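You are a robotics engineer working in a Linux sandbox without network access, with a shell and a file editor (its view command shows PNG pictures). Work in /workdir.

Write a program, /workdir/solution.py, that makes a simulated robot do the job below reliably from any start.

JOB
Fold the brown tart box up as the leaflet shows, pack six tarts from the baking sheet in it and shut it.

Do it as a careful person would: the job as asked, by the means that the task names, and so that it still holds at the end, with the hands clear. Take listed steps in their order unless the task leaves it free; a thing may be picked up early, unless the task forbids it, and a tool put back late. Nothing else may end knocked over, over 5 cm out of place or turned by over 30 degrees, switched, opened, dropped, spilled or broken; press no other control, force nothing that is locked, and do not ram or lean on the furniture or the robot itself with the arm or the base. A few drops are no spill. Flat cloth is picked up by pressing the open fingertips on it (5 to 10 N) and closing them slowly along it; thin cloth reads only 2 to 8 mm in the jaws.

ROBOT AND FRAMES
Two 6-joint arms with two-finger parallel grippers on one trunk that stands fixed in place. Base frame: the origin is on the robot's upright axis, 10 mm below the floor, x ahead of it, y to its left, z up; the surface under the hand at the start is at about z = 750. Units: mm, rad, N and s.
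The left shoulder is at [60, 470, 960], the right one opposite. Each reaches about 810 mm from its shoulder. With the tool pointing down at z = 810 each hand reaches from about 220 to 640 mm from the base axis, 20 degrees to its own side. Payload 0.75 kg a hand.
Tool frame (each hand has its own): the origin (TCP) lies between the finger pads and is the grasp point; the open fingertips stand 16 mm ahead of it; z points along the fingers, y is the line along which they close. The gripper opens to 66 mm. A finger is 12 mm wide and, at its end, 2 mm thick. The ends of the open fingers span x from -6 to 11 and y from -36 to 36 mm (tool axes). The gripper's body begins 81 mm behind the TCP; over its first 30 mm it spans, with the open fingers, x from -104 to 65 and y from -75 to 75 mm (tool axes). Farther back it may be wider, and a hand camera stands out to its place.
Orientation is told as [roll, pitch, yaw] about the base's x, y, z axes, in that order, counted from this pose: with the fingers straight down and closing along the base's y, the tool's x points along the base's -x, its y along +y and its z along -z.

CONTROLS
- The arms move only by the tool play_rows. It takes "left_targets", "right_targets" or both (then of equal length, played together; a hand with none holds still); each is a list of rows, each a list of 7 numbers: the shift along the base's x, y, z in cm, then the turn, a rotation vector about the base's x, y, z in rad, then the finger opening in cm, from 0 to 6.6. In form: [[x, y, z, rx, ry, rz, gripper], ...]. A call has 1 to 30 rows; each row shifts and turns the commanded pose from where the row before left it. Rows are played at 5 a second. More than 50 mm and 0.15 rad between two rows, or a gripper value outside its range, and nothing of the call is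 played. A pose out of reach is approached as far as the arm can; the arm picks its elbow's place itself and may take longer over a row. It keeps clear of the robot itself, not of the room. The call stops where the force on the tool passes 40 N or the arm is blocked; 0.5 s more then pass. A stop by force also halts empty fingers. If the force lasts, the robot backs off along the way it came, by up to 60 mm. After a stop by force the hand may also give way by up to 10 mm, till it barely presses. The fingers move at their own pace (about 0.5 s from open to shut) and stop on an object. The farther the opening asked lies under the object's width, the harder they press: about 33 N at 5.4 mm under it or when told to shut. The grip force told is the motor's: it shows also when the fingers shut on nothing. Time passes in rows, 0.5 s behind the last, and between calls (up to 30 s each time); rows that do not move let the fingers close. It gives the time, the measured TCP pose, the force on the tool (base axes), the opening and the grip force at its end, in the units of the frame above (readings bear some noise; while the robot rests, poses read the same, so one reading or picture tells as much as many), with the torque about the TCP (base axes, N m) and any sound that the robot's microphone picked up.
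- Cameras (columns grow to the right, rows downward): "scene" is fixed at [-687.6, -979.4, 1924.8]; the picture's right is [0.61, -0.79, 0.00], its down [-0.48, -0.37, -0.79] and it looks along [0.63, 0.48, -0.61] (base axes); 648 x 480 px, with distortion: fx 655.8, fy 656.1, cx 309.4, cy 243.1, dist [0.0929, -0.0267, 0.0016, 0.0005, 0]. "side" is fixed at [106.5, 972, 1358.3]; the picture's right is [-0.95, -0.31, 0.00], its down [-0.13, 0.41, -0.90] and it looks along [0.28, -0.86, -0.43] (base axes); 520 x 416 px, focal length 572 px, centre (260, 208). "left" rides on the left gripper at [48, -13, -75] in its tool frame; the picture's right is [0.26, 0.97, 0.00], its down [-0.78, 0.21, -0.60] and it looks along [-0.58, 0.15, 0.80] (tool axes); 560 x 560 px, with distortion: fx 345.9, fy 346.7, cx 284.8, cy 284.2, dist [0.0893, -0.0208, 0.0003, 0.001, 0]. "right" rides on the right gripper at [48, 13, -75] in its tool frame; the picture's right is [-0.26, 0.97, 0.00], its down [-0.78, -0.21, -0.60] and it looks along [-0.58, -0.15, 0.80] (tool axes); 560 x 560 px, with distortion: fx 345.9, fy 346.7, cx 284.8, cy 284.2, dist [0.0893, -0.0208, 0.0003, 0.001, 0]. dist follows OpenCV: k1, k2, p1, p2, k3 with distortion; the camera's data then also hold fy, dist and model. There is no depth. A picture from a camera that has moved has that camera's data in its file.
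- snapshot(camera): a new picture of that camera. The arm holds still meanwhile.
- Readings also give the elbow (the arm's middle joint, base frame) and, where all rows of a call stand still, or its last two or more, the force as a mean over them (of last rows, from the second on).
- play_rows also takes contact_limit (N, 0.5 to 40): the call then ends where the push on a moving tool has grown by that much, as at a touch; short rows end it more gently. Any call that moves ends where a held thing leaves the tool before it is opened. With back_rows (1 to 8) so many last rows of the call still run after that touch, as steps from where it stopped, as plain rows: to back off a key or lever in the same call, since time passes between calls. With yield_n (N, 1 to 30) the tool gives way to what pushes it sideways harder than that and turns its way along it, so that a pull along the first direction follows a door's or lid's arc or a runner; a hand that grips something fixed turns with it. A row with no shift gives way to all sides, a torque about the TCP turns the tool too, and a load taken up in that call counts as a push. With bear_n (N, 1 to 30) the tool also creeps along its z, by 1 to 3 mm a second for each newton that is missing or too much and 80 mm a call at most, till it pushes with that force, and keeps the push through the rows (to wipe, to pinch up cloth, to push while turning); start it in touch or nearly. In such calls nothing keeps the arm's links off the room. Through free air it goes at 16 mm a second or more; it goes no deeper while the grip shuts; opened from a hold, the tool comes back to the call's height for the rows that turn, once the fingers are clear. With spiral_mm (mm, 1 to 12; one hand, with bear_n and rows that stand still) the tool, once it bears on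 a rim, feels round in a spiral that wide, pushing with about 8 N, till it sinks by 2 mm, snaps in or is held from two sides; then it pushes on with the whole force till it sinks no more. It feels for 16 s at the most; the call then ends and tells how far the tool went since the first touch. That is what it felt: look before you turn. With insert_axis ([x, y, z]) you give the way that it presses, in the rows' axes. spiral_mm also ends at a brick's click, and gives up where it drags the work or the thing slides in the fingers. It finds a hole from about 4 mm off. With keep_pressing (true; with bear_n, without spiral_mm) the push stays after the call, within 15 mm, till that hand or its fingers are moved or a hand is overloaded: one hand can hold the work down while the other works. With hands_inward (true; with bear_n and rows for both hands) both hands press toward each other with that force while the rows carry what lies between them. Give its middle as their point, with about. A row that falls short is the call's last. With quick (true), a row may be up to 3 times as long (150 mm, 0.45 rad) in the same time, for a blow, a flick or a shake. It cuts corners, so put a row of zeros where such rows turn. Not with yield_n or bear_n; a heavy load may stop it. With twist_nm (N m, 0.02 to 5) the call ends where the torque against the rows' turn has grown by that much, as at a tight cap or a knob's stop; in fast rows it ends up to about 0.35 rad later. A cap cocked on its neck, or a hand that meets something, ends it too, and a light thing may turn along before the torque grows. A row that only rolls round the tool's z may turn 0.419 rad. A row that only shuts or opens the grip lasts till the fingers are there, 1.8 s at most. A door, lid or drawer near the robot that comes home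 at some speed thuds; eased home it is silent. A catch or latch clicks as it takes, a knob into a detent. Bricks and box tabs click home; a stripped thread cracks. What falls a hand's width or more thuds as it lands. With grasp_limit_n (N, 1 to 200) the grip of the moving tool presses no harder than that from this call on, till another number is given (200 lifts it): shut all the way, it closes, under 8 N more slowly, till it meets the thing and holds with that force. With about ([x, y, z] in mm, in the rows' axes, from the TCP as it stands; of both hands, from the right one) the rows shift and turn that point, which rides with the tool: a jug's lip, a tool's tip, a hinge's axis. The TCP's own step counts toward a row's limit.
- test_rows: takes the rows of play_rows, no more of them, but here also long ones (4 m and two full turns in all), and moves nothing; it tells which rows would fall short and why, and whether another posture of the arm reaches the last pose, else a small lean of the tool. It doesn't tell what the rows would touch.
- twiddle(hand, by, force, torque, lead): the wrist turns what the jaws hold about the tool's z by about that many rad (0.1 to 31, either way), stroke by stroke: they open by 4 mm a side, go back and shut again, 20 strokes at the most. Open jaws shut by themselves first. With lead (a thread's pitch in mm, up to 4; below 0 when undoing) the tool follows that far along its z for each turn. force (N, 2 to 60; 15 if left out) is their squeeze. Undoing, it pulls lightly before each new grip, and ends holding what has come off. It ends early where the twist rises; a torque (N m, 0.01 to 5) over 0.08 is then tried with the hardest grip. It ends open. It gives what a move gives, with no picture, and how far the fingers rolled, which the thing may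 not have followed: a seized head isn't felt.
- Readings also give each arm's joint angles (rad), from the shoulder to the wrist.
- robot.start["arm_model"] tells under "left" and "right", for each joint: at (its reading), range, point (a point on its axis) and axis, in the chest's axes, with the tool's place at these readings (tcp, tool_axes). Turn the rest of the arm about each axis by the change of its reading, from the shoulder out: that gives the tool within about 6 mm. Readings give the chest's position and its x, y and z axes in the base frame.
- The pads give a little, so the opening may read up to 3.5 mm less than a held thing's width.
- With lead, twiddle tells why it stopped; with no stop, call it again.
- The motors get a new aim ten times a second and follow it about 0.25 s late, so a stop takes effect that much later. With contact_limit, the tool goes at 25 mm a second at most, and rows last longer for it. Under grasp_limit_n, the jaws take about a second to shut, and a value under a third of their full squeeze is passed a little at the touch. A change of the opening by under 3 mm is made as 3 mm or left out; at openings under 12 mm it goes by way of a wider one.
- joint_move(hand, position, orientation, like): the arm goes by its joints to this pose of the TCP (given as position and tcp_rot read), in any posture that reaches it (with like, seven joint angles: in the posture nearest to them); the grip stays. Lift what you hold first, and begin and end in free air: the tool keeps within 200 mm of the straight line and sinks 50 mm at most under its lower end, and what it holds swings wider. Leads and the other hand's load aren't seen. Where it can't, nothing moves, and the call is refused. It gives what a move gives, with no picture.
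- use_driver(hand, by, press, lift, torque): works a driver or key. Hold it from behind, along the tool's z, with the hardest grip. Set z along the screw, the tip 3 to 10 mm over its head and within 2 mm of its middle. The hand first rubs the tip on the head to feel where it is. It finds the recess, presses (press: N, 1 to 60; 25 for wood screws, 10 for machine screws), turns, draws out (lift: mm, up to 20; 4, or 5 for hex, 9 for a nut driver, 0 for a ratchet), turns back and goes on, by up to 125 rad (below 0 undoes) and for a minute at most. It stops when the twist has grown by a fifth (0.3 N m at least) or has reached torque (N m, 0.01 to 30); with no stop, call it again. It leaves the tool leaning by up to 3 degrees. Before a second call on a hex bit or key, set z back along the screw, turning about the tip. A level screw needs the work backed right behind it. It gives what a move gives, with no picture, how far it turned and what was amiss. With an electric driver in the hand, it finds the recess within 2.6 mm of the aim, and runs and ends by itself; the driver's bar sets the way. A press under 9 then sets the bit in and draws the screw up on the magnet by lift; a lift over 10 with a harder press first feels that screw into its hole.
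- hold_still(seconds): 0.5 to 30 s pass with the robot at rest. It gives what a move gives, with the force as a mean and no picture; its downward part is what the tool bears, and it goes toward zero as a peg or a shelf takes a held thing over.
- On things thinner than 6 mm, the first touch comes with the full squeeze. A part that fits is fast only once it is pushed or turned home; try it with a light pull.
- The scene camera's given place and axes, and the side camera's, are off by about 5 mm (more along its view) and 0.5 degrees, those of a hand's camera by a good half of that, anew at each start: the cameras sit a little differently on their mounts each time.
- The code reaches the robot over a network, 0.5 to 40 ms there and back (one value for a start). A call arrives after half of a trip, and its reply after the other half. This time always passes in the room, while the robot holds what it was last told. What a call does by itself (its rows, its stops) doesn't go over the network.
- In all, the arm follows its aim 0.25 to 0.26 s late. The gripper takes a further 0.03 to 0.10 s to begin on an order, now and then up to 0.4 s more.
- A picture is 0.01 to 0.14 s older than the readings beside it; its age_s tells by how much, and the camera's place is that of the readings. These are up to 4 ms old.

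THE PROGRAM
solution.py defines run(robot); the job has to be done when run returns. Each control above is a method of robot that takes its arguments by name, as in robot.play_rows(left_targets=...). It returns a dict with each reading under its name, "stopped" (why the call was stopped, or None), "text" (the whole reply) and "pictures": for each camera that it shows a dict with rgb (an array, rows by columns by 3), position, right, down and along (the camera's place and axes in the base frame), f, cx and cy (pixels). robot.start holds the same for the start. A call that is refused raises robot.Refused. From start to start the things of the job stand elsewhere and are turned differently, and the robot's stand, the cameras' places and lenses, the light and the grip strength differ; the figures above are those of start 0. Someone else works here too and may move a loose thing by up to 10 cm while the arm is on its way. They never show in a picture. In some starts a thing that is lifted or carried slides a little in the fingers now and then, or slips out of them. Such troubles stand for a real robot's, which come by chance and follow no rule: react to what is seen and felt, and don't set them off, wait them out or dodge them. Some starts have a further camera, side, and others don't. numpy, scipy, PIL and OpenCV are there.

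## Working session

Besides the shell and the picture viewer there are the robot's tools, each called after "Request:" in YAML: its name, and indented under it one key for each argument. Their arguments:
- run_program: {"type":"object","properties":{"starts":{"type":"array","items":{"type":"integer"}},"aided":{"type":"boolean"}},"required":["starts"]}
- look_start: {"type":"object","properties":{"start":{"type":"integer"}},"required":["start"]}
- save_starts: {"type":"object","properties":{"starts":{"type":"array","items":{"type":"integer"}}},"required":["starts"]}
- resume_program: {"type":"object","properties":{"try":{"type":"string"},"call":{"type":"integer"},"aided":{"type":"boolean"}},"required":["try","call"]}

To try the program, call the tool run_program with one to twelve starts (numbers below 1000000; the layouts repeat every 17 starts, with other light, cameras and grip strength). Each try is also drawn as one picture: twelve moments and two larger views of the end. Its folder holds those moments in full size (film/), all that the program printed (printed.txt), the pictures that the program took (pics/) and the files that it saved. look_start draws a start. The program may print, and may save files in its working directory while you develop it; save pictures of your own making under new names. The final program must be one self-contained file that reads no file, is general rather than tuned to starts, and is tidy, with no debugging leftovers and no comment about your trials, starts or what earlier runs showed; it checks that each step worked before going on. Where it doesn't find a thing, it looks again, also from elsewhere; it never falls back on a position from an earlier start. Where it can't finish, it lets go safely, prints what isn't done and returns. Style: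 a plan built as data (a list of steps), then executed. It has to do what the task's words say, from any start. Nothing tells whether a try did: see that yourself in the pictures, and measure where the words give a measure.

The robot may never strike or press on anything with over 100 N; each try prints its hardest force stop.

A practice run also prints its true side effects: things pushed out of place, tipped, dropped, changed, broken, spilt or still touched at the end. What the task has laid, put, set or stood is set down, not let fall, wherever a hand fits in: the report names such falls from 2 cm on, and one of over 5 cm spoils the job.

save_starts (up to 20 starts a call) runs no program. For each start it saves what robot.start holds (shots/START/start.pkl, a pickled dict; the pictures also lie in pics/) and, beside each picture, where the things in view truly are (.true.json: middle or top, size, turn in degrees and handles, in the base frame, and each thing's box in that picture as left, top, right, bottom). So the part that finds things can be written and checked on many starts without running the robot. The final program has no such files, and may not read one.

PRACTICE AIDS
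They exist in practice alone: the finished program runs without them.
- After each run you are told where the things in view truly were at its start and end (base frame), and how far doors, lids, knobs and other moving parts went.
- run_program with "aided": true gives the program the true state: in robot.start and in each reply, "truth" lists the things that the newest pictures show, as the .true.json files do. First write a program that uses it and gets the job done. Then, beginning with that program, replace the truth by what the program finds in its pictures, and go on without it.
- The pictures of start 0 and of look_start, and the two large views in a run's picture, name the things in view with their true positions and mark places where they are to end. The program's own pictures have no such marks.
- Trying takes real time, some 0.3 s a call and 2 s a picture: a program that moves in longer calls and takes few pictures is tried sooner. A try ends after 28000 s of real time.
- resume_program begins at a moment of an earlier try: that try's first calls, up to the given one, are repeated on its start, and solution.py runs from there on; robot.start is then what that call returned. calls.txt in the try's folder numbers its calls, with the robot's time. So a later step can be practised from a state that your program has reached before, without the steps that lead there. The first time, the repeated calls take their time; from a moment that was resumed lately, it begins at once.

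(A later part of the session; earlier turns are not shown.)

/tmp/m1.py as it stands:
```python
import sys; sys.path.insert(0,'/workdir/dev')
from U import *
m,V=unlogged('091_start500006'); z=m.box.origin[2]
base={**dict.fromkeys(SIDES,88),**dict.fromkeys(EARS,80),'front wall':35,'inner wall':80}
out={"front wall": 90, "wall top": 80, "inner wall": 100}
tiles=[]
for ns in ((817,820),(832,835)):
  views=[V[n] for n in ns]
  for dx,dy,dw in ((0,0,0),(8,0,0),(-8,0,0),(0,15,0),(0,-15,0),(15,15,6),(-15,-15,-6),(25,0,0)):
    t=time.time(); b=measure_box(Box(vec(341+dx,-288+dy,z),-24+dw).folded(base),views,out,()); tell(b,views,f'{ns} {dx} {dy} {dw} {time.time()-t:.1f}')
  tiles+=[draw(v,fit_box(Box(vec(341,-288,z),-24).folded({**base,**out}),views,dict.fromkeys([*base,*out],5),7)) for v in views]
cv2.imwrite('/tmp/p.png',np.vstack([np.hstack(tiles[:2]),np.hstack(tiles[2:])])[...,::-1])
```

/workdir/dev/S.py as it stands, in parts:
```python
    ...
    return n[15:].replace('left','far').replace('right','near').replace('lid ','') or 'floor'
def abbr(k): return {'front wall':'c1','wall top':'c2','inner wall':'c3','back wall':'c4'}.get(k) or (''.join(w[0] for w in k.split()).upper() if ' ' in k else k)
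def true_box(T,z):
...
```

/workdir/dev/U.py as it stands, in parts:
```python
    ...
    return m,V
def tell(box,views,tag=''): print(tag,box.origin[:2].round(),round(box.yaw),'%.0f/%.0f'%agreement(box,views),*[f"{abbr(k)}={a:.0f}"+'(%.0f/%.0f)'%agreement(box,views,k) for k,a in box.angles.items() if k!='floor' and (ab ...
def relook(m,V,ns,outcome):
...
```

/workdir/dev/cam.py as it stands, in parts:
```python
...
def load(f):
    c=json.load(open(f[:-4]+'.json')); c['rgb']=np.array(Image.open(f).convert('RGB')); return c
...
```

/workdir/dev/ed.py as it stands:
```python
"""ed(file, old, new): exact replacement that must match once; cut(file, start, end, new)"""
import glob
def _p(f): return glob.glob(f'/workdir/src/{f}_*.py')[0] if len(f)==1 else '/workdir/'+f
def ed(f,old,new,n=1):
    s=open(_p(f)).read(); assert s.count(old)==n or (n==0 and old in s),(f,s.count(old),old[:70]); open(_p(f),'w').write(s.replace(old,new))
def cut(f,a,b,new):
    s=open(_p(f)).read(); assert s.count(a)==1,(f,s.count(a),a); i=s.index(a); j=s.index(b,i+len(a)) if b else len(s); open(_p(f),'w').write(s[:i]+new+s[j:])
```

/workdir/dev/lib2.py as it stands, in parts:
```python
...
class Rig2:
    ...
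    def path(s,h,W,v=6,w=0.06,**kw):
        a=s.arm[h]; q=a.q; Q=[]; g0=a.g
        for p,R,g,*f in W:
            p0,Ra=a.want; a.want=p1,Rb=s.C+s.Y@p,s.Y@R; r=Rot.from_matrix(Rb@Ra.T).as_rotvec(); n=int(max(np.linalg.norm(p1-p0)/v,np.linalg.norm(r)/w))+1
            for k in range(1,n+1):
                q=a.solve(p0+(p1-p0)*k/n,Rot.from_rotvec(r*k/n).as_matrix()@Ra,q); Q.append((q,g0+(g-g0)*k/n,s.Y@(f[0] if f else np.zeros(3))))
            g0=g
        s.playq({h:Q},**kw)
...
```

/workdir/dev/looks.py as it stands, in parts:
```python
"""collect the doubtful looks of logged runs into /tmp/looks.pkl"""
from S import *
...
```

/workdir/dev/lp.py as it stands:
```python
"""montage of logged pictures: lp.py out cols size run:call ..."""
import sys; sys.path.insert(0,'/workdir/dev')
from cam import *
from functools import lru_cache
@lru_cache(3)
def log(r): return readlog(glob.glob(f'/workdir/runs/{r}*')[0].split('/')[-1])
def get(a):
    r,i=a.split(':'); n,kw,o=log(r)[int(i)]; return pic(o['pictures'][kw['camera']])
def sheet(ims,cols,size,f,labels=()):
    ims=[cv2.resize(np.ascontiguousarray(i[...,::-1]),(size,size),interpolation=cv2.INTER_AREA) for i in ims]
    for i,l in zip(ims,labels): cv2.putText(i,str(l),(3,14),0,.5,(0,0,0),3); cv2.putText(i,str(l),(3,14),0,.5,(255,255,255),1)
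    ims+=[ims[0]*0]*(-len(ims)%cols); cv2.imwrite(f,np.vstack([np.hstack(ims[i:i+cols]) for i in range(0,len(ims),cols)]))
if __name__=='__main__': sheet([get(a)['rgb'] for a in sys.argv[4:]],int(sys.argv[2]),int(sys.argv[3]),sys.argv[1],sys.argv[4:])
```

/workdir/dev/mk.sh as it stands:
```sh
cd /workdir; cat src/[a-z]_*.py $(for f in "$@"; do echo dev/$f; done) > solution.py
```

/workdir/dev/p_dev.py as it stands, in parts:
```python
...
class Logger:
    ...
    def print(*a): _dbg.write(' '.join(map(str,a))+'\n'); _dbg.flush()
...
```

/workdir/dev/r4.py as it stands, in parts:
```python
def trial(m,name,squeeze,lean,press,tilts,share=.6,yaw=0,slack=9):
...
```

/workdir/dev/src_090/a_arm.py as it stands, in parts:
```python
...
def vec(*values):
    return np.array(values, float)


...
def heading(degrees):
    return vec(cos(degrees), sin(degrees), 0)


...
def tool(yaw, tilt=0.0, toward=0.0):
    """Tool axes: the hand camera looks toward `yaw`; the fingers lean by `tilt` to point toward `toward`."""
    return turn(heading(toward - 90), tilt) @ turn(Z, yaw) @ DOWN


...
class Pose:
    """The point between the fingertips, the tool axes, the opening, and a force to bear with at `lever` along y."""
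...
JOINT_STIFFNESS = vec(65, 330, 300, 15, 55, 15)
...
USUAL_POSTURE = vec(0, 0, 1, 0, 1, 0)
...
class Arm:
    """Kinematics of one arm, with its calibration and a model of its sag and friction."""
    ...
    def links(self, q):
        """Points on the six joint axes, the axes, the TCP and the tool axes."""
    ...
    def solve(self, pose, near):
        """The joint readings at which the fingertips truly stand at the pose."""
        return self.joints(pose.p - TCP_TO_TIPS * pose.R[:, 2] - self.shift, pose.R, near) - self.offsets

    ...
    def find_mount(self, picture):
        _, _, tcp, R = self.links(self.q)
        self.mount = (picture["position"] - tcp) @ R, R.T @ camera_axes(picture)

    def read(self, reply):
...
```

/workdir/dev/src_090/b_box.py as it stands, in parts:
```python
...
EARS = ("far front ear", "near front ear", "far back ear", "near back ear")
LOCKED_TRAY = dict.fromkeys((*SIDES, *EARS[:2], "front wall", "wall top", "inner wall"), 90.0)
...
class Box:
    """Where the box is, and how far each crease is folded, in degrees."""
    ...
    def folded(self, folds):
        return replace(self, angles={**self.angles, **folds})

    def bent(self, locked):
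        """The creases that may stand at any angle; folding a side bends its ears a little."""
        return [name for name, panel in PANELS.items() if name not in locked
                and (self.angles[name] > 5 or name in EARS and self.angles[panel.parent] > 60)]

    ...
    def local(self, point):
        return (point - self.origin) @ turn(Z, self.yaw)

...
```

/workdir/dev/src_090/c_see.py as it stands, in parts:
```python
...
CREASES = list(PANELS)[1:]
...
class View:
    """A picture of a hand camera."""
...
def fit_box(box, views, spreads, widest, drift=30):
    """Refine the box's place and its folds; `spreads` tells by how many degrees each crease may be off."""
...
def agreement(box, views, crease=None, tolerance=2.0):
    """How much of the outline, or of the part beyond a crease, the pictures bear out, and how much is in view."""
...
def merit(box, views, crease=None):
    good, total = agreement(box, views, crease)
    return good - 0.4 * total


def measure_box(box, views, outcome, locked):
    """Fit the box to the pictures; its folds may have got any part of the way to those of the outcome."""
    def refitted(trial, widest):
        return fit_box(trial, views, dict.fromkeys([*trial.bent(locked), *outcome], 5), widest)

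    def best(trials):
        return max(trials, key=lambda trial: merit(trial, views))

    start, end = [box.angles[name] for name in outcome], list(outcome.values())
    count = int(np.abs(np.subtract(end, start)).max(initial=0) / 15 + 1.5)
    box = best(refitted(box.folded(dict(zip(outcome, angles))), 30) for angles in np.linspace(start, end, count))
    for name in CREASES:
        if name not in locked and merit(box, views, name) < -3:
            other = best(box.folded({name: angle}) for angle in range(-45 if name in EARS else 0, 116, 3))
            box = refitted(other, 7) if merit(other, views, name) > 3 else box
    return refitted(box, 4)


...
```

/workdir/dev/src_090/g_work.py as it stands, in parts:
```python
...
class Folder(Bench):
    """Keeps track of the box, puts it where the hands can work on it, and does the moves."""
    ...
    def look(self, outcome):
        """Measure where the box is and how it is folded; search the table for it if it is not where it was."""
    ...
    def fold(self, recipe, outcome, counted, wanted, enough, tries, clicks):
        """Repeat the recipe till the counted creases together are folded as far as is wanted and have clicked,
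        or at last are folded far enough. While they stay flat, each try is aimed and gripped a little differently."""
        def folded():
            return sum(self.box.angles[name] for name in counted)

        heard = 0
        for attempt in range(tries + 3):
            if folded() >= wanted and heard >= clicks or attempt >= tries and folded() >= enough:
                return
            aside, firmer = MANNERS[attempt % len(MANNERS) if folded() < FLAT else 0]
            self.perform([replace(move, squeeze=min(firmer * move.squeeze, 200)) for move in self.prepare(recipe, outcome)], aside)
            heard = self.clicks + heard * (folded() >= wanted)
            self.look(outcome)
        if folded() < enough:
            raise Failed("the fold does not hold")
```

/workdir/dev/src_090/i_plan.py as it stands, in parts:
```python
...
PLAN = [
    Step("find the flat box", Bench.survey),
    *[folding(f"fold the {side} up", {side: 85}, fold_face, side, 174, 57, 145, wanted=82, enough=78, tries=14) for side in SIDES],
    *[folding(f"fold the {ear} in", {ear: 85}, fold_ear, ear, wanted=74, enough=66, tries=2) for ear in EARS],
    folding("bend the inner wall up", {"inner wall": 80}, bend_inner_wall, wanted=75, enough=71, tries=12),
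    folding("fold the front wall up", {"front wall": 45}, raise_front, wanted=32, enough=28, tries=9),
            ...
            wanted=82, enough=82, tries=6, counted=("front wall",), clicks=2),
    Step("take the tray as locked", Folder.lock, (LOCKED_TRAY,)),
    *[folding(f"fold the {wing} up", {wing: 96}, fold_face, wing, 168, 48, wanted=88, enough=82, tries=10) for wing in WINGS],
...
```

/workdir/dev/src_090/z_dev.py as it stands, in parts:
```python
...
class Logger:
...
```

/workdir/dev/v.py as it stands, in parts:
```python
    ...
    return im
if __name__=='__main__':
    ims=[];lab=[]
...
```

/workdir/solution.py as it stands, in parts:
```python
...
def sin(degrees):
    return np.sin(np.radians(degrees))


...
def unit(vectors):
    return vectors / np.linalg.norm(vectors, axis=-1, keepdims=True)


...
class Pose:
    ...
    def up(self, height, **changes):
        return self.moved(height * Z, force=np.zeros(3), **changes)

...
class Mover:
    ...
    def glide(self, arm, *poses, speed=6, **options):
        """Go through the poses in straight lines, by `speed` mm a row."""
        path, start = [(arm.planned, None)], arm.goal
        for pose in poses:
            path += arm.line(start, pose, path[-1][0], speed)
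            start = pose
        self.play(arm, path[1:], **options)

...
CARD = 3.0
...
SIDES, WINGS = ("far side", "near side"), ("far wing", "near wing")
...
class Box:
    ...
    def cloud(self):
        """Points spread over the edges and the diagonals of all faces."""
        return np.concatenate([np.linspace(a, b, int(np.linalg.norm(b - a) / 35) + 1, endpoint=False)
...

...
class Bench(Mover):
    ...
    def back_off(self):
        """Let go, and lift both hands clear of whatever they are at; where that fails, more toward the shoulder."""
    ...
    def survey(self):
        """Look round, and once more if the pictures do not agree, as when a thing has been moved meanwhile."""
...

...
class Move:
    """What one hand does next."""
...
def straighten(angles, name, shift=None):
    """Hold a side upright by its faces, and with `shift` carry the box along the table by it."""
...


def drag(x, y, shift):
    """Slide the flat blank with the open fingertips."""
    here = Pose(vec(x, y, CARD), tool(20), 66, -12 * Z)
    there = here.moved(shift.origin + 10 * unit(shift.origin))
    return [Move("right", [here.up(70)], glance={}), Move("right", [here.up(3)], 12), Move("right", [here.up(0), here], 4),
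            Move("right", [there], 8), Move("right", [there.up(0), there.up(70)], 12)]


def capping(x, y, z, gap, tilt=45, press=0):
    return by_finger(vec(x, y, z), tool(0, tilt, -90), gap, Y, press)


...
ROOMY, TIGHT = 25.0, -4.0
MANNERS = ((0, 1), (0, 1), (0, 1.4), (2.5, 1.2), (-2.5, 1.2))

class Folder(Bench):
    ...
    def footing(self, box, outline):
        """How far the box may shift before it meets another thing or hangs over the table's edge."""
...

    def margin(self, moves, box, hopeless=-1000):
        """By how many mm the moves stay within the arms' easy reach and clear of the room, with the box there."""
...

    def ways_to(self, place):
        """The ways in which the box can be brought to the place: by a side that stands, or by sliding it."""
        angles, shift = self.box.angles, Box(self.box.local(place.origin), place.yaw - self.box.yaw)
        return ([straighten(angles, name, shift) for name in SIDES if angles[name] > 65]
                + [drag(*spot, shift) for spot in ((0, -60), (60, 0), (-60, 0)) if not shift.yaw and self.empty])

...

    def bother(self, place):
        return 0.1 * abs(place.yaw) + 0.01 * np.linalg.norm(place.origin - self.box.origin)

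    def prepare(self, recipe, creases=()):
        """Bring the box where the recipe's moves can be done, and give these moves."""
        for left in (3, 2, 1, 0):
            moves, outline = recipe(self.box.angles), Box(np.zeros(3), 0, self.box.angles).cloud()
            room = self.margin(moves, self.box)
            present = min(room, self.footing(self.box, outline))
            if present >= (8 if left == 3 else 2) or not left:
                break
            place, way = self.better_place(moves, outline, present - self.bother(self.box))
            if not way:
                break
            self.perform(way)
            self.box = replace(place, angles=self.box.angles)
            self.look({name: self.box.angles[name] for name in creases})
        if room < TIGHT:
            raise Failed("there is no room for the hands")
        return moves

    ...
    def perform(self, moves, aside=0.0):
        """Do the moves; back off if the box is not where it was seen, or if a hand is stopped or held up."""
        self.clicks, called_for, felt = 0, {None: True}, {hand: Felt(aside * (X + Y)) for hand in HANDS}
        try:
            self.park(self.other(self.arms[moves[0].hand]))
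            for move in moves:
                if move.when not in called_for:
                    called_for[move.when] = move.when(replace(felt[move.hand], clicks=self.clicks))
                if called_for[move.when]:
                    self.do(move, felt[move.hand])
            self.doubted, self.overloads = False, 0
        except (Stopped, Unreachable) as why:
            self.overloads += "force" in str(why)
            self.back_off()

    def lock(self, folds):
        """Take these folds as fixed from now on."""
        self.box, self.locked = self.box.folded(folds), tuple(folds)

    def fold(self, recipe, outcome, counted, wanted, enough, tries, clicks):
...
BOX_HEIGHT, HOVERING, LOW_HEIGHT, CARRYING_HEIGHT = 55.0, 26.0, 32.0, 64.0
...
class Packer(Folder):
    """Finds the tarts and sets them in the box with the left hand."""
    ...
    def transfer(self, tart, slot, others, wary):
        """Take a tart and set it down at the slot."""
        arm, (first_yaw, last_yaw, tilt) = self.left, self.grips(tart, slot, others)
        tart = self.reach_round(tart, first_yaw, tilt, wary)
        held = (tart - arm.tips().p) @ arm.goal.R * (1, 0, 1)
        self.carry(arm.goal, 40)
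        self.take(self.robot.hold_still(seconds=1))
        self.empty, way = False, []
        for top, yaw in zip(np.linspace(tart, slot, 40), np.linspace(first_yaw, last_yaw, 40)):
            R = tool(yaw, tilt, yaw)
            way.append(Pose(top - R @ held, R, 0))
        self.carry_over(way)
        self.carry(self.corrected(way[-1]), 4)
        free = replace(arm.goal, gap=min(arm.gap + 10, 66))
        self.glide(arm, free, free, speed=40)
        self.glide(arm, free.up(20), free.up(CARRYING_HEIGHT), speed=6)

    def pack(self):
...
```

```bash
cd /workdir/dev; cat > looks2.py <<'EOF'
from S import *
R=pickle.load(open('/tmp/looks.pkl','rb'))
OUT={s.name:(s.details[1] if s.action is Folder.fold else {}) for s in PLAN}; names=list(OUT)
def setup(r):
    a=Arm('right'); a.read(r['start']); a.find_mount(r['mount']); a.errors[:]=r['errors']; V=[]
    for p,o in r['pics']: a.read(o); V.append(View(pic(p),a))
    locked=tuple(LOCKED_TRAY) if names.index(r['step'])>names.index('take the tray as locked') else ()
    fix=LOCKED_TRAY if locked else {}
    now,bef=Box(*r['now']).folded(fix),Box(*r['before']).folded(fix)
    gauge=vec(*r['prev'][1:3],bef.origin[2])-bef.origin
    return V,locked,now,bef,gauge
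def new(box, views, outcome, locked, sh=10, reach=7):
    def refitted(trial, widest):
        return fit_box(trial, views, dict.fromkeys([*trial.bent(locked), *outcome], 5), widest)
    def best(trials):
        return max(trials, key=lambda trial: merit(trial, views))
    start, end = [box.angles[name] for name in outcome], list(outcome.values())
    count = int(np.abs(np.subtract(end, start)).max(initial=0) / 15 + 1.5)
    first = best(refitted(box.folded(dict(zip(outcome, angles))), 30) for angles in np.linspace(start, end, count))
    angles = {**box.angles, **{name: first.angles[name] for name in outcome}}
    box = best([first, *(refitted(Box(first.origin + sh * heading(first.yaw + way), first.yaw, angles), reach) for way in range(0, 360, 90))])
    for name in CREASES:
        if name not in locked and merit(box, views, name) < -3:
            other = best(box.folded({name: angle}) for angle in range(-45 if name in EARS else 0, 116, 3))
            box = refitted(other, 7) if merit(other, views, name) > 3 else box
    return refitted(box, 4)
def one(r):
    V,locked,now,bef,g=setup(r); out=OUT[r['step']]
    moved=np.linalg.norm(now.origin-bef.origin)>25 or abs(now.yaw-bef.yaw)>8
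    prior=replace(bef,origin=bef.origin+g) if not moved else Box(vec(*r['cur'][1:3],now.origin[2]),now.yaw,bef.angles)
    res=[]
    for f in (measure_box,new):
        t=time.time(); b=f(prior,V,out,locked)
        e=max(((abs(b.angles[k]-now.angles[k]),abbr(k)) for k in CREASES if k not in('wall top','inner wall') and agreement(b,V,k)[1]>8),default=(0,''))
        res.append((b,agreement(b,V),e,time.time()-t))
    d=np.linalg.norm(res[0][0].origin-res[1][0].origin)
    return r['d'][4:]+r['d'][:3],r['step'][:20],r['cur'][0],d,[(now.local(b.origin)[:2].round(),'%.0f/%.0f'%a,round(e[0]),e[1],round(t,1)) for b,a,e,t in res],[x[2][0] for x in res]
if __name__=='__main__':
    from multiprocessing import Pool
    cv2.setNumThreads(0); E=[]
    for x in Pool(2).imap(one,R):
        E.append(x[5])
        if x[3]>2 or abs(x[5][0]-x[5][1])>6: print(*x[:3],round(x[3]),*[' '.join(map(str,y))+' |' for y in x[4]])
    print(np.mean(E,0),np.percentile(E,90,axis=0))
EOF
time OMP_NUM_THREADS=1 python3 looks2.py
```

```text
start43081 fold the near front  463 0 [-1. -1.] 352/472 3 NFE 1.7 | [-1. -1.] 358/475 9 NBE 1.8 |
start70089 roll the inner wall  869 4 [-1. -2.] 512/610 2 NBE 0.7 | [-1.  1.] 547/672 3 NFE 1.0 |
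start89089 fold the front wall  772 3 [13.  2.] 476/633 6 FS 0.8 | [10.  1.] 499/575 2 FFE 0.7 |
start89089 roll the inner wall  923 13 [23.  5.] 470/704 102 FW 2.7 | [10.  5.] 478/647 10 NFE 1.8 |
start89089 roll the inner wall  938 13 [23.  5.] 495/714 106 FW 1.8 | [10.  5.] 439/597 2 FS 0.9 |
start89089 press the far back e 1331 11 [21.  5.] 425/741 14 FW 0.8 | [10.  4.] 423/596 3 NW 0.9 |
start89089 press the far back e 1346 10 [20.  5.] 401/718 13 FW 0.4 | [10.  5.] 440/624 2 NW 0.9 |
start89089 press the far back e 1361 10 [20.  5.] 401/718 12 FW 0.4 | [10.  5.] 439/610 2 NW 0.9 |
start89089 press the far back e 1376 9 [20.  6.] 404/713 12 FW 0.4 | [10.  5.] 457/622 3 NW 0.9 |
start89089 press the far back e 1393 9 [20.  5.] 424/729 11 FW 0.4 | [11.  5.] 463/630 3 NW 0.9 |
start89089 press the far back e 1408 9 [20.  5.] 414/721 11 FW 0.3 | [11.  5.] 466/627 3 NW 0.5 |
start89089 press the far back e 1423 8 [19.  5.] 402/720 10 FW 0.3 | [11.  5.] 454/627 3 NW 0.5 |
start89089 press the far back e 1438 9 [20.  5.] 414/722 11 FW 0.3 | [11.  5.] 460/632 2 NW 0.8 |
[5.59 4.1 ] [8.33 5.39]
real	2m47.757s
user	5m31.968s
sys	0m0.578s
```

```bash
cd /workdir/dev; python3 - <<'EOF'
from ed import *
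ed('c','''    """Fit the box to the pictures; its folds may have got any part of the way to those of the outcome."""
''','''    """Fit the box to the pictures; its folds may have got any part of the way to those of the outcome.
    A shadow's edge can pass for the foot of a leaning wall, so places round the first fit are tried as well."""
''')
ed('c','''    box = best(refitted(box.folded(dict(zip(outcome, angles))), 30) for angles in np.linspace(start, end, count))
''','''    first = best(refitted(box.folded(dict(zip(outcome, angles))), 30) for angles in np.linspace(start, end, count))
    folds = {**box.angles, **{name: first.angles[name] for name in outcome}}
    box = best([first] + [refitted(Box(first.origin + 10 * heading(first.yaw + way), first.yaw, folds), 7)
                          for way in range(0, 360, 90)])
''')
ed('g','''        heard = 0
        for attempt in range(tries + 3):
''','''        heard = 0
        if folded() >= wanted:
            self.look(outcome)
        for attempt in range(tries + 3):
''')
EOF
python3 /tmp/m1.py | cut -c1-120; cat drags.py; python3 drags.py 081 082 088 089 2>&1 | cut -c1-200 | head -60
```

```text
(817, 820) 0 0 0 0.9 [ 342. -288.] -24 521/634 c1=89(220/247) c2=65(101/117) c3=107(18/29) FS=91(126/126) FFE=84(24/24) 
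(817, 820) 8 0 0 0.9 [ 342. -288.] -24 519/632 c1=89(218/245) c2=66(99/115) c3=107(18/29) FS=91(126/126) FFE=84(24/24) F
(817, 820) -8 0 0 0.9 [ 342. -288.] -24 523/633 c1=89(218/245) c2=65(99/116) c3=107(18/30) FS=91(126/126) FFE=84(24/24) 
(817, 820) 0 15 0 0.9 [ 342. -288.] -24 524/633 c1=89(218/245) c2=65(100/116) c3=107(18/30) FS=91(126/126) FFE=84(24/24)
(817, 820) 0 -15 0 0.9 [ 342. -288.] -24 519/633 c1=89(218/245) c2=66(100/115) c3=106(18/29) FS=91(126/126) FFE=84(24/24
(817, 820) 15 15 6 0.8 [ 342. -288.] -24 520/634 c1=89(219/247) c2=65(100/117) c3=107(19/30) FS=91(126/126) FFE=84(24/24
(817, 820) -15 -15 -6 0.8 [ 342. -288.] -24 524/630 c1=89(218/242) c2=68(100/112) c3=105(19/26) FS=91(126/126) FFE=84(24
(817, 820) 25 0 0 0.9 [ 342. -288.] -24 519/633 c1=89(218/245) c2=65(100/116) c3=107(19/30) FS=91(126/126) FFE=84(24/24)
(832, 835) 0 0 0 0.9 [ 342. -288.] -24 520/636 c1=90(215/241) c2=67(98/111) c3=106(18/26) FS=91(125/127) FFE=84(23/24) F
(832, 835) 8 0 0 0.9 [ 342. -288.] -24 521/637 c1=90(217/243) c2=66(100/113) c3=107(19/28) FS=91(125/127) FFE=84(23/24) 
(832, 835) -8 0 0 0.9 [ 342. -288.] -24 524/639 c1=90(217/244) c2=65(100/114) c3=107(19/29) FS=91(125/127) FFE=84(23/24)
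(832, 835) 0 15 0 0.9 [ 342. -288.] -24 530/642 c1=90(223/247) c2=66(106/118) c3=108(18/25) FS=91(125/127) FFE=84(23/24)
(832, 835) 0 -15 0 0.9 [ 342. -288.] -24 527/640 c1=90(221/245) c2=66(104/115) c3=107(18/24) FS=91(125/127) FFE=84(23/24
(832, 835) 15 15 6 0.9 [ 342. -288.] -24 525/638 c1=90(220/244) c2=67(103/114) c3=107(19/25) FS=91(125/127) FFE=84(23/24
(832, 835) -15 -15 -6 0.9 [ 342. -288.] -24 529/643 c1=90(223/248) c2=66(106/118) c3=108(18/25) FS=91(125/127) FFE=84(23
(832, 835) 25 0 0 0.9 [ 342. -288.] -24 523/638 c1=90(216/243) c2=66(99/113) c3=107(19/28) FS=91(125/127) FFE=84(23/24) 
import sys,glob,re
for f in sorted(sum((glob.glob(f'/workdir/runs/{r}_start*/det.txt') for r in sys.argv[1:]),[])):
    L=open(f).read().split('\n'); step=0; at=''
    for i,l in enumerate(L):
        if l.startswith('-- '): step=l.split()[1]
        if ' look ' in l or l.startswith('survey'): at=[round(float(x)) for x in re.search(r'\[([^]]*)\]',l).group(1).split()[:2]]
        if l.startswith('  place') and l.endswith('True') and (g:=re.search(r'r0 \[([^]]*)\]',L[i+1])) and float(g.group(1).split()[2])<78:
            to=[round(float(x)) for x in re.search(r'\[([^]]*)\]',l).group(1).split()]; o=[]
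            for k in L[i+1:i+14]:
                if re.search(r' r[23] ',k): o.append(re.sub(r'[. ]+',' ',re.search(r'F \[[^]]*\]',k).group(0)+re.search(r' e \[[^]]*\]',k).group(0)))
                if 'TEXT stopped' in k: o.append('STOP')
                if ' look ' in k: e=[round(float(x)) for x in re.search(r'\[([^]]*)\]',k).group(1).split()]; o.append(f'miss {e[0]-to[0]},{e[1]-to[1]}'); break
            print(f[14:-8].replace('_start','/'),step,f'{at[0]},{at[1]} by {to[0]-at[0]},{to[1]-at[1]}',*o)
081/19 2 418,-331 by -18,31 F [-4 -1 22 ] e [-1 1 1 ] F [ 8 -2 13 ] e [ 9 -9 2 ] miss 3,0
081/21 2 403,-156 by -11,-6 F [-1 1 11 ] e [-1 1 -0 ] F [7 8 6 ] e [ 5 3 -1 ] miss -1,-3
081/21 20 336,-292 by 52,70 F [ 0 -1 14 ] e [-1 -4 -1 ] F [ -7 -10 19 ] e [-2 -7 -1 ] miss 5,2
081/22 1 398,-129 by -26,-9 F [-1 -2 18 ] e [-0 0 -0 ] F [10 6 8 ] e [ 6 -2 -0 ] miss -1,-4
081/22 1 330,-136 by 22,-2 F [ 0 -1 21 ] e [-2 -0 -0 ] F [-12 -7 21 ] e [-14 7 -0 ] miss 3,3
081/23 2 254,-218 by 158,-100 F [-2 -4 30 ] e [-0 -1 -0 ] F [-13 3 20 ] e [-7 13 -1 ] miss -2,11
081/23 2 418,-308 by -18,26 F [ 1 -0 16 ] e [-2 -1 -1 ] F [ 7 -2 9 ] e [ 3 -10 -1 ] miss 0,1
081/23 6 364,-328 by 24,148 F [ 1 -0 16 ] e [ 0 1 -1 ] F [ -6 -11 20 ] e [ 5 -11 -0 ] miss 7,-2
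081/25 1 436,-288 by -88,60 F [ 0 1 16 ] e [-1 3 -0 ] F [ 9 -3 12 ] e [ 5 -8 -1 ] miss 10,-8
081/29 1 407,-91 by -19,-17 F [-3 -3 19 ] e [-1 -1 -0 ] F [ 6 10 9 ] e [ 2 2 -0 ] miss 0,-1
081/31 1 247,-62 by 25,2 F [-0 -2 14 ] e [ 0 -2 1 ] F [ -6 -10 15 ] e [-16 0 1 ] miss -3,8
081/31 1 260,-49 by 32,1 F [-1 -6 14 ] e [-0 -2 1 ] F [-5 -9 14 ] e [-18 -0 1 ] miss -3,7
081/31 2 440,-107 by -28,-61 F [-4 -2 21 ] e [-2 1 0 ] F [ 6 8 12 ] e [-2 11 0 ] miss -1,4
081/32 1 328,-60 by -8,-18 F [-0 -5 20 ] e [-1 -1 -1 ] F [ 1 10 8 ] e [-2 4 -1 ] miss -1,-1
081/33 1 417,-263 by -5,41 F [-3 -0 22 ] e [-3 2 1 ] F [ -7 -10 25 ] e [ 4 -17 1 ] miss 7,-6
081/37 1 366,-196 by -26,-2 F [-1 -2 15 ] e [1 3 1 ] F [8 6 8 ] e [8 3 1 ] miss -1,-1
081/37 2 428,-160 by -28,-152 F [-3 -3 14 ] e [-0 -1 1 ] F [4 7 8 ] e [-3 7 0 ] miss 2,22
081/37 2 414,-291 by -14,171 F [-1 -0 18 ] e [-0 0 -0 ] F [ -2 -10 15 ] e [ 11 -13 1 ] miss 9,-10
081/37 2 419,-132 by -27,-18 F [ 2 1 17 ] e [-2 -1 1 ] F [8 7 7 ] e [3 0 1 ] miss -1,-1
081/37 19 427,-32 by -55,2 F [ 3 1 16 ] e [2 1 1 ] F [10 4 11 ] e [ 18 -10 2 ] miss 5,-4
081/43 1 335,-264 by -63,96 F [-0 -0 16 ] e [1 1 1 ] F [-5 -9 18 ] e [ 3 -13 1 ] miss 9,-8
081/43 1 262,-182 by 18,14 F [-0 0 20 ] e [0 1 1 ] F [-14 -3 21 ] e [-3 3 1 ] miss 4,6
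082/23 1 250,-217 by 30,-5 F [-2 -2 14 ] e [-0 0 -0 ] F [-12 -5 20 ] e [-15 7 -0 ] miss -1,5
082/23 2 273,-217 by 127,37 F [-2 -3 18 ] e [-3 -1 -0 ] F [-10 -4 19 ] e [-12 4 -0 ] miss 4,5
082/23 2 405,-174 by -5,-6 F [-2 -3 18 ] e [-3 -0 -0 ] F [7 7 8 ] e [-1 4 -1 ] miss -3,-2
082/23 2 410,-181 by -10,-131 F [-0 -1 18 ] e [-4 0 -1 ] F [5 6 7 ] e [-5 9 -1 ] miss 2,25
082/27 1 359,-93 by -51,-15 F [ 2 -0 18 ] e [ 0 -1 1 ] F [11 0 10 ] e [ 8 -7 1 ] miss 1,-3
082/27 1 283,-123 by 25,21 F [ 2 0 16 ] e [ 1 -1 1 ] F [-14 -5 24 ] e [-6 1 1 ] miss 0,4
082/27 2 430,-105 by -30,-45 F [ 3 1 19 ] e [ 0 -1 0 ] F [7 8 9 ] e [-0 6 1 ] miss 2,10
082/29 1 407,-91 by -19,-17 F [-4 -5 16 ] e [ 1 -2 -0 ] F [7 9 7 ] e [ 4 1 -0 ] miss -3,-2
082/29 2 434,-102 by -14,-66 F [-2 -3 13 ] e [-2 0 -0 ] F [7 9 9 ] e [-4 10 -0 ] miss -4,11
082/30 1 450,-164 by -42,-16 F [-1 -2 18 ] e [-2 -4 -0 ] F [9 4 8 ] e [ 3 -3 -0 ] miss 3,-1
082/32 1 327,-60 by 1,-18 F [-0 -2 15 ] e [-0 -2 -0 ] F [ 0 11 9 ] e [-8 4 -1 ] miss -2,-2
082/33 1 417,-263 by -5,41 F [-2 -1 22 ] e [-2 2 1 ] F [-4 -7 14 ] e [ 4 -17 1 ] miss 7,-5
082/43 1 335,-264 by -63,96 F [-1 -1 24 ] e [1 1 2 ] F [-4 -9 19 ] e [ 6 -14 2 ] miss 13,-8
082/43 1 268,-182 by 20,14 F [-3 -1 21 ] e [2 1 2 ] F [-14 -4 26 ] e [-3 4 2 ] miss 4,6
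088/28 18 419,-91 by -51,1 F [-1 -1 19 ] e [-2 -3 -0 ] F [10 5 11 ] e [10 -8 -0 ] miss 4,-5
088/29 1 407,-91 by -27,-17 F [ 1 2 14 ] e [-0 -3 -0 ] F [7 9 6 ] e [ 3 -2 -1 ] miss -1,-1
088/29 2 431,-103 by 1,-47 F [-5 -5 18 ] e [-2 -0 -1 ] F [ 6 11 11 ] e [-8 14 -1 ] miss -3,5
088/30 1 451,-164 by -51,-4 F [-0 -0 14 ] e [-1 -1 0 ] F [8 4 5 ] e [ 6 -3 -0 ] miss 6,-2
088/30 2 438,-147 by -30,-33 F [-3 -2 15 ] e [ 1 -0 0 ] F [8 7 8 ] e [ 1 5 -0 ] miss 2,4
088/42 1 435,-288 by -87,60 F [ 2 -1 18 ] e [-1 -1 0 ] F [ 7 -1 7 ] e [ 3 -9 -0 ] miss 2,-2
088/42 1 327,-233 by 21,-7 F [ 1 1 20 ] e [-1 -0 -1 ] F [-11 2 18 ] e [-7 7 -0 ] miss 6,2
088/48 1 260,-68 by 20,-4 F [-1 -7 15 ] e [ 0 -1 -0 ] F [-7 -6 13 ] e [-16 2 0 ] miss 0,5
088/48 2 434,-99 by -22,-39 F [-4 -3 15 ] e [-1 -2 -1 ] F [8 7 6 ] e [-2 5 -0 ] miss 0,5
088/54 1 366,-196 by -26,-2 F [ 1 1 16 ] e [0 1 1 ] F [7 7 8 ] e [ 6 -1 1 ] miss 0,-2
088/54 2 428,-149 by -28,-19 F [ 1 -1 23 ] e [-0 -3 1 ] F [ 7 7 10 ] e [ 4 -0 0 ] miss -3,-1
088/54 14 322,-16 by 106,-2 F [ 2 2 16 ] e [-2 4 1 ] F [-11 -6 15 ] e [-18 15 1 ] miss -6,11
088/55 17 341,-277 by 47,55 F [ 3 3 14 ] e [-0 -3 -1 ] F [-7 -9 16 ] e [-4 -6 -1 ] miss -2,-5
088/56 1 397,-128 by -25,-10 F [ 1 1 14 ] e [-1 -0 -0 ] F [9 6 6 ] e [ 6 -3 -1 ] miss -3,-5
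088/56 2 453,-133 by -45,-29 F [ 1 1 16 ] e [-0 2 -0 ] F [8 4 8 ] e [ 3 1 -0 ] miss -3,-3
088/56 19 388,-115 by -36,73 F [-1 -1 3 ] e [-2 -2 -3 ] F [-10 -14 2 ] e [-2 -2 -3 ] miss -2,-1
088/57 1 249,-217 by 39,-5 F [-3 -4 19 ] e [ 0 -1 -1 ] F [-11 -2 17 ] e [-13 7 -0 ] miss -1,6
088/57 2 281,-216 by 127,-96 F [ 2 1 15 ] e [-1 -2 -1 ] F [-11 3 18 ] e [-11 12 -1 ] miss 2,2
088/57 2 414,-309 by -14,-3 F [-1 0 15 ] e [-0 -2 -1 ] F [9 3 5 ] e [ 4 -2 -1 ] miss -4,-2
088/57 2 419,-322 by -27,4 F [-3 -0 14 ] e [-2 -2 -1 ] F [8 2 4 ] e [ 5 -4 -1 ] miss 1,0
088/58 1 362,-226 by -22,4 F [-3 -3 21 ] e [-4 -1 -0 ] F [ 9 0 12 ] e [ 5 -4 0 ] miss -1,1
088/58 2 420,-213 by -12,15 F [-6 -3 19 ] e [-0 -1 0 ] F [ 7 -4 13 ] e [ 10 -12 0 ] miss 3,-2
088/59 1 436,-288 by -88,60 F [-4 -0 19 ] e [-1 1 0 ] F [ 8 -2 11 ] e [ 3 -9 -0 ] miss 0,-3
088/59 1 333,-231 by 87,3 F [ 1 -0 14 ] e [-1 -3 -0 ] F [-13 0 21 ] e [-9 3 0 ] miss 6,5
```

```bash
cd /workdir/dev; python3 drags.py 07 081 082 088 089 2>&1 | wc -l;  python3 drags.py 081 082 088 089 2>&1 | grep STOP; cat ../runs/091_start500008/printed.txt | cut -c1-300; cat > /tmp/m3.py <<'EOF'
import sys; sys.path.insert(0,'/workdir/dev')
from S import *
a=Arm('right'); a.gap=66
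def ratio(p,R,d):
    q=a.solve(Pose(p,R,66),USUAL_POSTURE); pts,ax,tcp,R=a.links(q); J=np.cross(ax,tcp+16*R[:,2]-pts).T/1000
    C=J@np.diag(1/JOINT_STIFFNESS)@J.T*1000
    return C[2]@heading(d)/C[2,2],C[2,2],C[0,0]
for r in (190,220,250,280,320,380,450):
    print(r,*[f"{t}: %.2f %.2f %.2f |"%ratio(vec(60+r,-470,748),tool(0,t,180),0) for t in (0,10,18,25)])
EOF
python3 /tmp/m3.py; ls ../runs/091_start500008/pics | tail -12
```

```text
77
089/77 1 252,-184 by 20,16 F [-4 -2 23 ] e [0 0 3 ] STOP miss -5,-1
Could not press the near back ear in: there is no room for the hands. Not done: press the near back ear in; fold the back wall up; pack six tarts; shut the lid
190 0: 2.00 0.14 1.82 | 10: 0.60 0.15 1.77 | 18: -0.25 0.20 1.68 | 25: -0.60 0.26 1.57 |
220 0: 1.72 0.18 1.80 | 10: 0.68 0.20 1.75 | 18: -0.02 0.24 1.65 | 25: -0.37 0.30 1.55 |
250 0: 1.51 0.24 1.78 | 10: 0.71 0.25 1.72 | 18: 0.13 0.29 1.63 | 25: -0.20 0.35 1.52 |
280 0: 1.33 0.30 1.76 | 10: 0.70 0.31 1.69 | 18: 0.22 0.35 1.60 | 25: -0.07 0.41 1.48 |
320 0: 1.15 0.39 1.72 | 10: 0.68 0.40 1.65 | 18: 0.30 0.44 1.55 | 25: 0.05 0.50 1.44 |
380 0: 0.95 0.56 1.66 | 10: 0.61 0.56 1.58 | 18: 0.34 0.59 1.47 | 25: 0.15 0.65 1.35 |
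450 0: 0.77 0.78 1.56 | 10: 0.53 0.78 1.47 | 18: 0.33 0.81 1.35 | 25: 0.18 0.86 1.22 |
969_right.json
969_right.png
973_right.json
973_right.png
976_right.json
976_right.png
979_right.json
979_right.png
982_right.json
982_right.png
988_right.json
988_right.png
```

```bash
cd /workdir/dev; diff -r src_090 ../src | grep -c '^[<>]'; for r in 081_start25 088_start42 088_start59 089_start93 088_start56 089_start28 089_start78; do echo $r $(grep -h "  set " ../runs/$r/dbg.txt | sed 's/.*gap//' | tr '\n' ';'); done; python3 - <<'EOF'
import json,glob
f=glob.glob('/workdir/shots/500012/pics/*scene.true.json')[0]
T=json.load(open(f)); T=T if isinstance(T,list) else T.get('things',T)
print([t for t in T if t['name']=='tart'][0])
EOF
grep -h "  set " ../runs/08[1289]_*/dbg.txt | sed 's/.*gap//' | awk '{print int($1)}' | sort -n | uniq -c | tr '\n' ';'
```

```text
10
081_start25 42.7 4.9; 44.4 4.0; 43.7 4.1; 42.5 5.3; 44.4 2.7; 44.9 3.4;
088_start42 46.8 2.0; 43.1 4.5; 48.0 2.0; 47.5 2.5; 44.7 4.0; 46.6 3.0;
088_start59 49.0 1.3; 47.6 2.7; 49.9 1.6; 45.8 3.8; 47.0 3.0; 47.6 2.5;
089_start93 47.2 1.1; 45.6 1.9; 44.9 1.6; 47.8 1.4; 47.8 1.3; 49.1 1.8;
088_start56 43.4 4.3; 46.1 2.3; 46.3 2.5; 43.4 4.1; 43.7 4.2; 43.4 4.4;
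089_start28 40.6 2.2; 39.2 3.6; 43.2 1.2; 41.4 2.0; 41.2 1.1; 41.2 1.9;
089_start78 47.2 1.9; 44.8 3.2; 48.9 1.0; 45.2 3.1; 46.1 2.8; 46.8 2.8;
{'name': 'tart', 'centre': [383.0, 31.0, 755.0], 'size': [54.0, 53.0, 20.0], 'yaw': 153.0, 'tilt': 0, 'foot_top_z': [745.0, 765.0], 'box': [227, 198, 251, 217]}
      1 36;      7 38;      7 39;     26 40;     32 41;     41 42;     39 43;     31 44;     15 45;     20 46;     10 47;      2 48;      3 49;
```

```bash
cd /workdir/dev; python3 - <<'EOF'
from ed import *
ed('h','''        free = replace(arm.goal, gap=min(arm.gap + 10, 66))
        self.glide(arm, free, free, speed=40)
        self.glide(arm, free.up(20), free.up(CARRYING_HEIGHT), speed=6)
''','''        self.let_go()

    def let_go(self):
        """Open wider than the tart's rim, and fully before the fingertips pass it."""
        free = replace(self.left.goal, gap=min(self.left.gap + 14, 62))
        self.glide(self.left, free, free, speed=40)
        self.glide(self.left, free.up(9, gap=66), speed=4)
        self.glide(self.left, free.up(CARRYING_HEIGHT, gap=66), speed=6)
''')
cut('f','def drag(x, y, shift):','def capping','''def drag(x, y, tilt, shift):
    """Slide the box with the open fingertips; leaning toward the shoulder, they do not dig in on the way out."""
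    here = Pose(vec(x, y, CARD + 6 * sin(tilt)), tool(20 + tilt, tilt, 200 + tilt), 66, -12 * Z)
    there = here.moved(shift.origin + 10 * unit(shift.origin))
    return [Move("right", [here.up(70)], glance={}), Move("right", [here.up(3)], 12), Move("right", [here.up(0), here], 4),
            Move("right", [there], 8), Move("right", [there.up(0), there.up(70)], 12)]


''')
cut('g','    def ways_to(self, place):','    def bother(self, place):','''    def way_to(self, place, spent):
        """The surest hold by which the box can be brought to the place, if possible not a spent one, and the moves."""
        angles, shift = self.box.angles, Box(self.box.local(place.origin), place.yaw - self.box.yaw)
        ways = {side: straighten(angles, side, shift) for side in SIDES if angles[side] > 65}
        ways.update({hold: drag(*hold, shift) for hold in FLOOR_HOLDS if not shift.yaw and self.empty})
        rooms = {hold: room for hold, way in ways.items() if (room := self.margin(way, self.box)) > TIGHT}
        hold = max(rooms, key=lambda hold: (hold not in spent, min(rooms[hold], ROOMY if hold in SIDES else 5)), default=None)
        return hold, ways.get(hold)

    def better_place(self, moves, outline, present):
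        """The best place for these moves that the box can be brought to, if that is better than where it is."""
        best, best_place = present + 3, self.box
        passable = min(self.footing(self.box, outline), 0) - 1
        xs, ys, yaws = range(240, 501, 20), range(-420, 61, 30), range(-30, 31, 10)
        for _ in range(2):
            yaws = [self.box.yaw, *yaws] if max(self.box.angles[name] for name in SIDES) > 65 else [self.box.yaw]
            places = [Box(vec(x, y, self.room.level), yaw) for x, y, yaw in itertools.product(xs, ys, yaws)]
            for cost, place in sorted(((self.bother(place), place) for place in places), key=lambda pair: pair[0]):
                score = self.footing(place, outline) - cost
                if score > best and (score := min(score, self.margin(moves, place, best + cost) - cost)) > best:
                    between = [Box(self.box.origin + t * (place.origin - self.box.origin),
                                   self.box.yaw + t * (place.yaw - self.box.yaw)) for t in np.arange(0.1, 1, 0.2)]
                    if min(self.footing(box, outline) for box in between) > passable and self.way_to(place, ())[0]:
                        best, best_place = score, place
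            xs, ys, yaws = vec(*best_place.origin[:2], best_place.yaw)[:, None] + np.outer((8, 12, 4), (-1, 0, 1))
        dbg('  place', round(present), '->', round(best), best_place.origin[:2], round(best_place.yaw), best_place is not self.box); self.aimed_at = best_place  # DEV
        return best_place

''')
cut('g','        for left in (3, 2, 1, 0):','        if room < TIGHT:','''        spent = []
        for wanted in (8, 2, 2, TIGHT, TIGHT, -np.inf):
            moves, outline = recipe(self.box.angles), Box(np.zeros(3), 0, self.box.angles).cloud()
            room = self.margin(moves, self.box)
            present = min(room, self.footing(self.box, outline))
            if present >= wanted or (place := self.better_place(moves, outline, present - self.bother(self.box))) is self.box:
                break
            hold, way = self.way_to(place, spent)
            dbg('  by', hold)  # DEV
            if not self.perform(way):
                spent.append(hold)
            self.box = replace(place, angles=self.box.angles)
            self.look({name: self.box.angles[name] for name in creases})
''')
ed('g','''        """Do the moves; back off if the box is not where it was seen, or if a hand is stopped or held up."""''','''        """Do the moves and tell if they went through; back off if the box has moved, or if a hand is stopped or held up."""''')
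ed('g','''            self.doubted, self.overloads = False, 0
        except (Stopped, Unreachable) as why:
            self.overloads += "force" in str(why)
            dbg('  !! back off:', repr(why))  # DEV
            self.back_off()
''','''        except (Stopped, Unreachable) as why:
            self.overloads += "force" in str(why)
            dbg('  !! back off:', repr(why))  # DEV
            self.back_off()
            return False
        self.doubted, self.overloads = False, 0
        return True
''')
ed('g','''MANNERS = (''','''FLOOR_HOLDS = [(x, y, tilt) for tilt in (14, 0) for x, y in ((0, -50), (-60, 0), (60 - tilt, 0))]
MANNERS = (''')
EOF
grep -n "ways_to\|better_place" ../src/*.py; cat > t30.py <<'EOF'
def run(robot):
    L=Logger(robot); m=Packer(L); m.survey()
    for x,y in ((270,-260),(400,-200),(280,-330),(330,-290),(300,-120),(400,-160),(250,-200),(280,-180),(340,-330),(400,-320)):
        place=Box(vec(x,y,m.room.level),m.box.yaw); out=Box(np.zeros(3),0,m.box.angles).cloud()
        if m.footing(place,out)<-10: print('skip',x,y); continue
        hold,way=m.way_to(place,())
        if not way: print('no way',x,y); continue
        at=m.box.origin[:2].round(); dbg('  place 0 -> 0',place.origin[:2],0,True)
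        ok=m.perform(way); m.box=replace(place,angles=m.box.angles); m.look({})
        print(at,(x,y),hold,ok,(m.box.origin-place.origin)[:2].round(),round(m.box.yaw-place.yaw))
EOF
sh mk.sh t30.py; python3 -c "import ast;ast.parse(open('/workdir/solution.py').read())"
```

```text
../src/g_work.py:101:    def better_place(self, moves, outline, present):
../src/g_work.py:130:            if present >= wanted or (place := self.better_place(moves, outline, present - self.bother(self.box))) is self.box:
```

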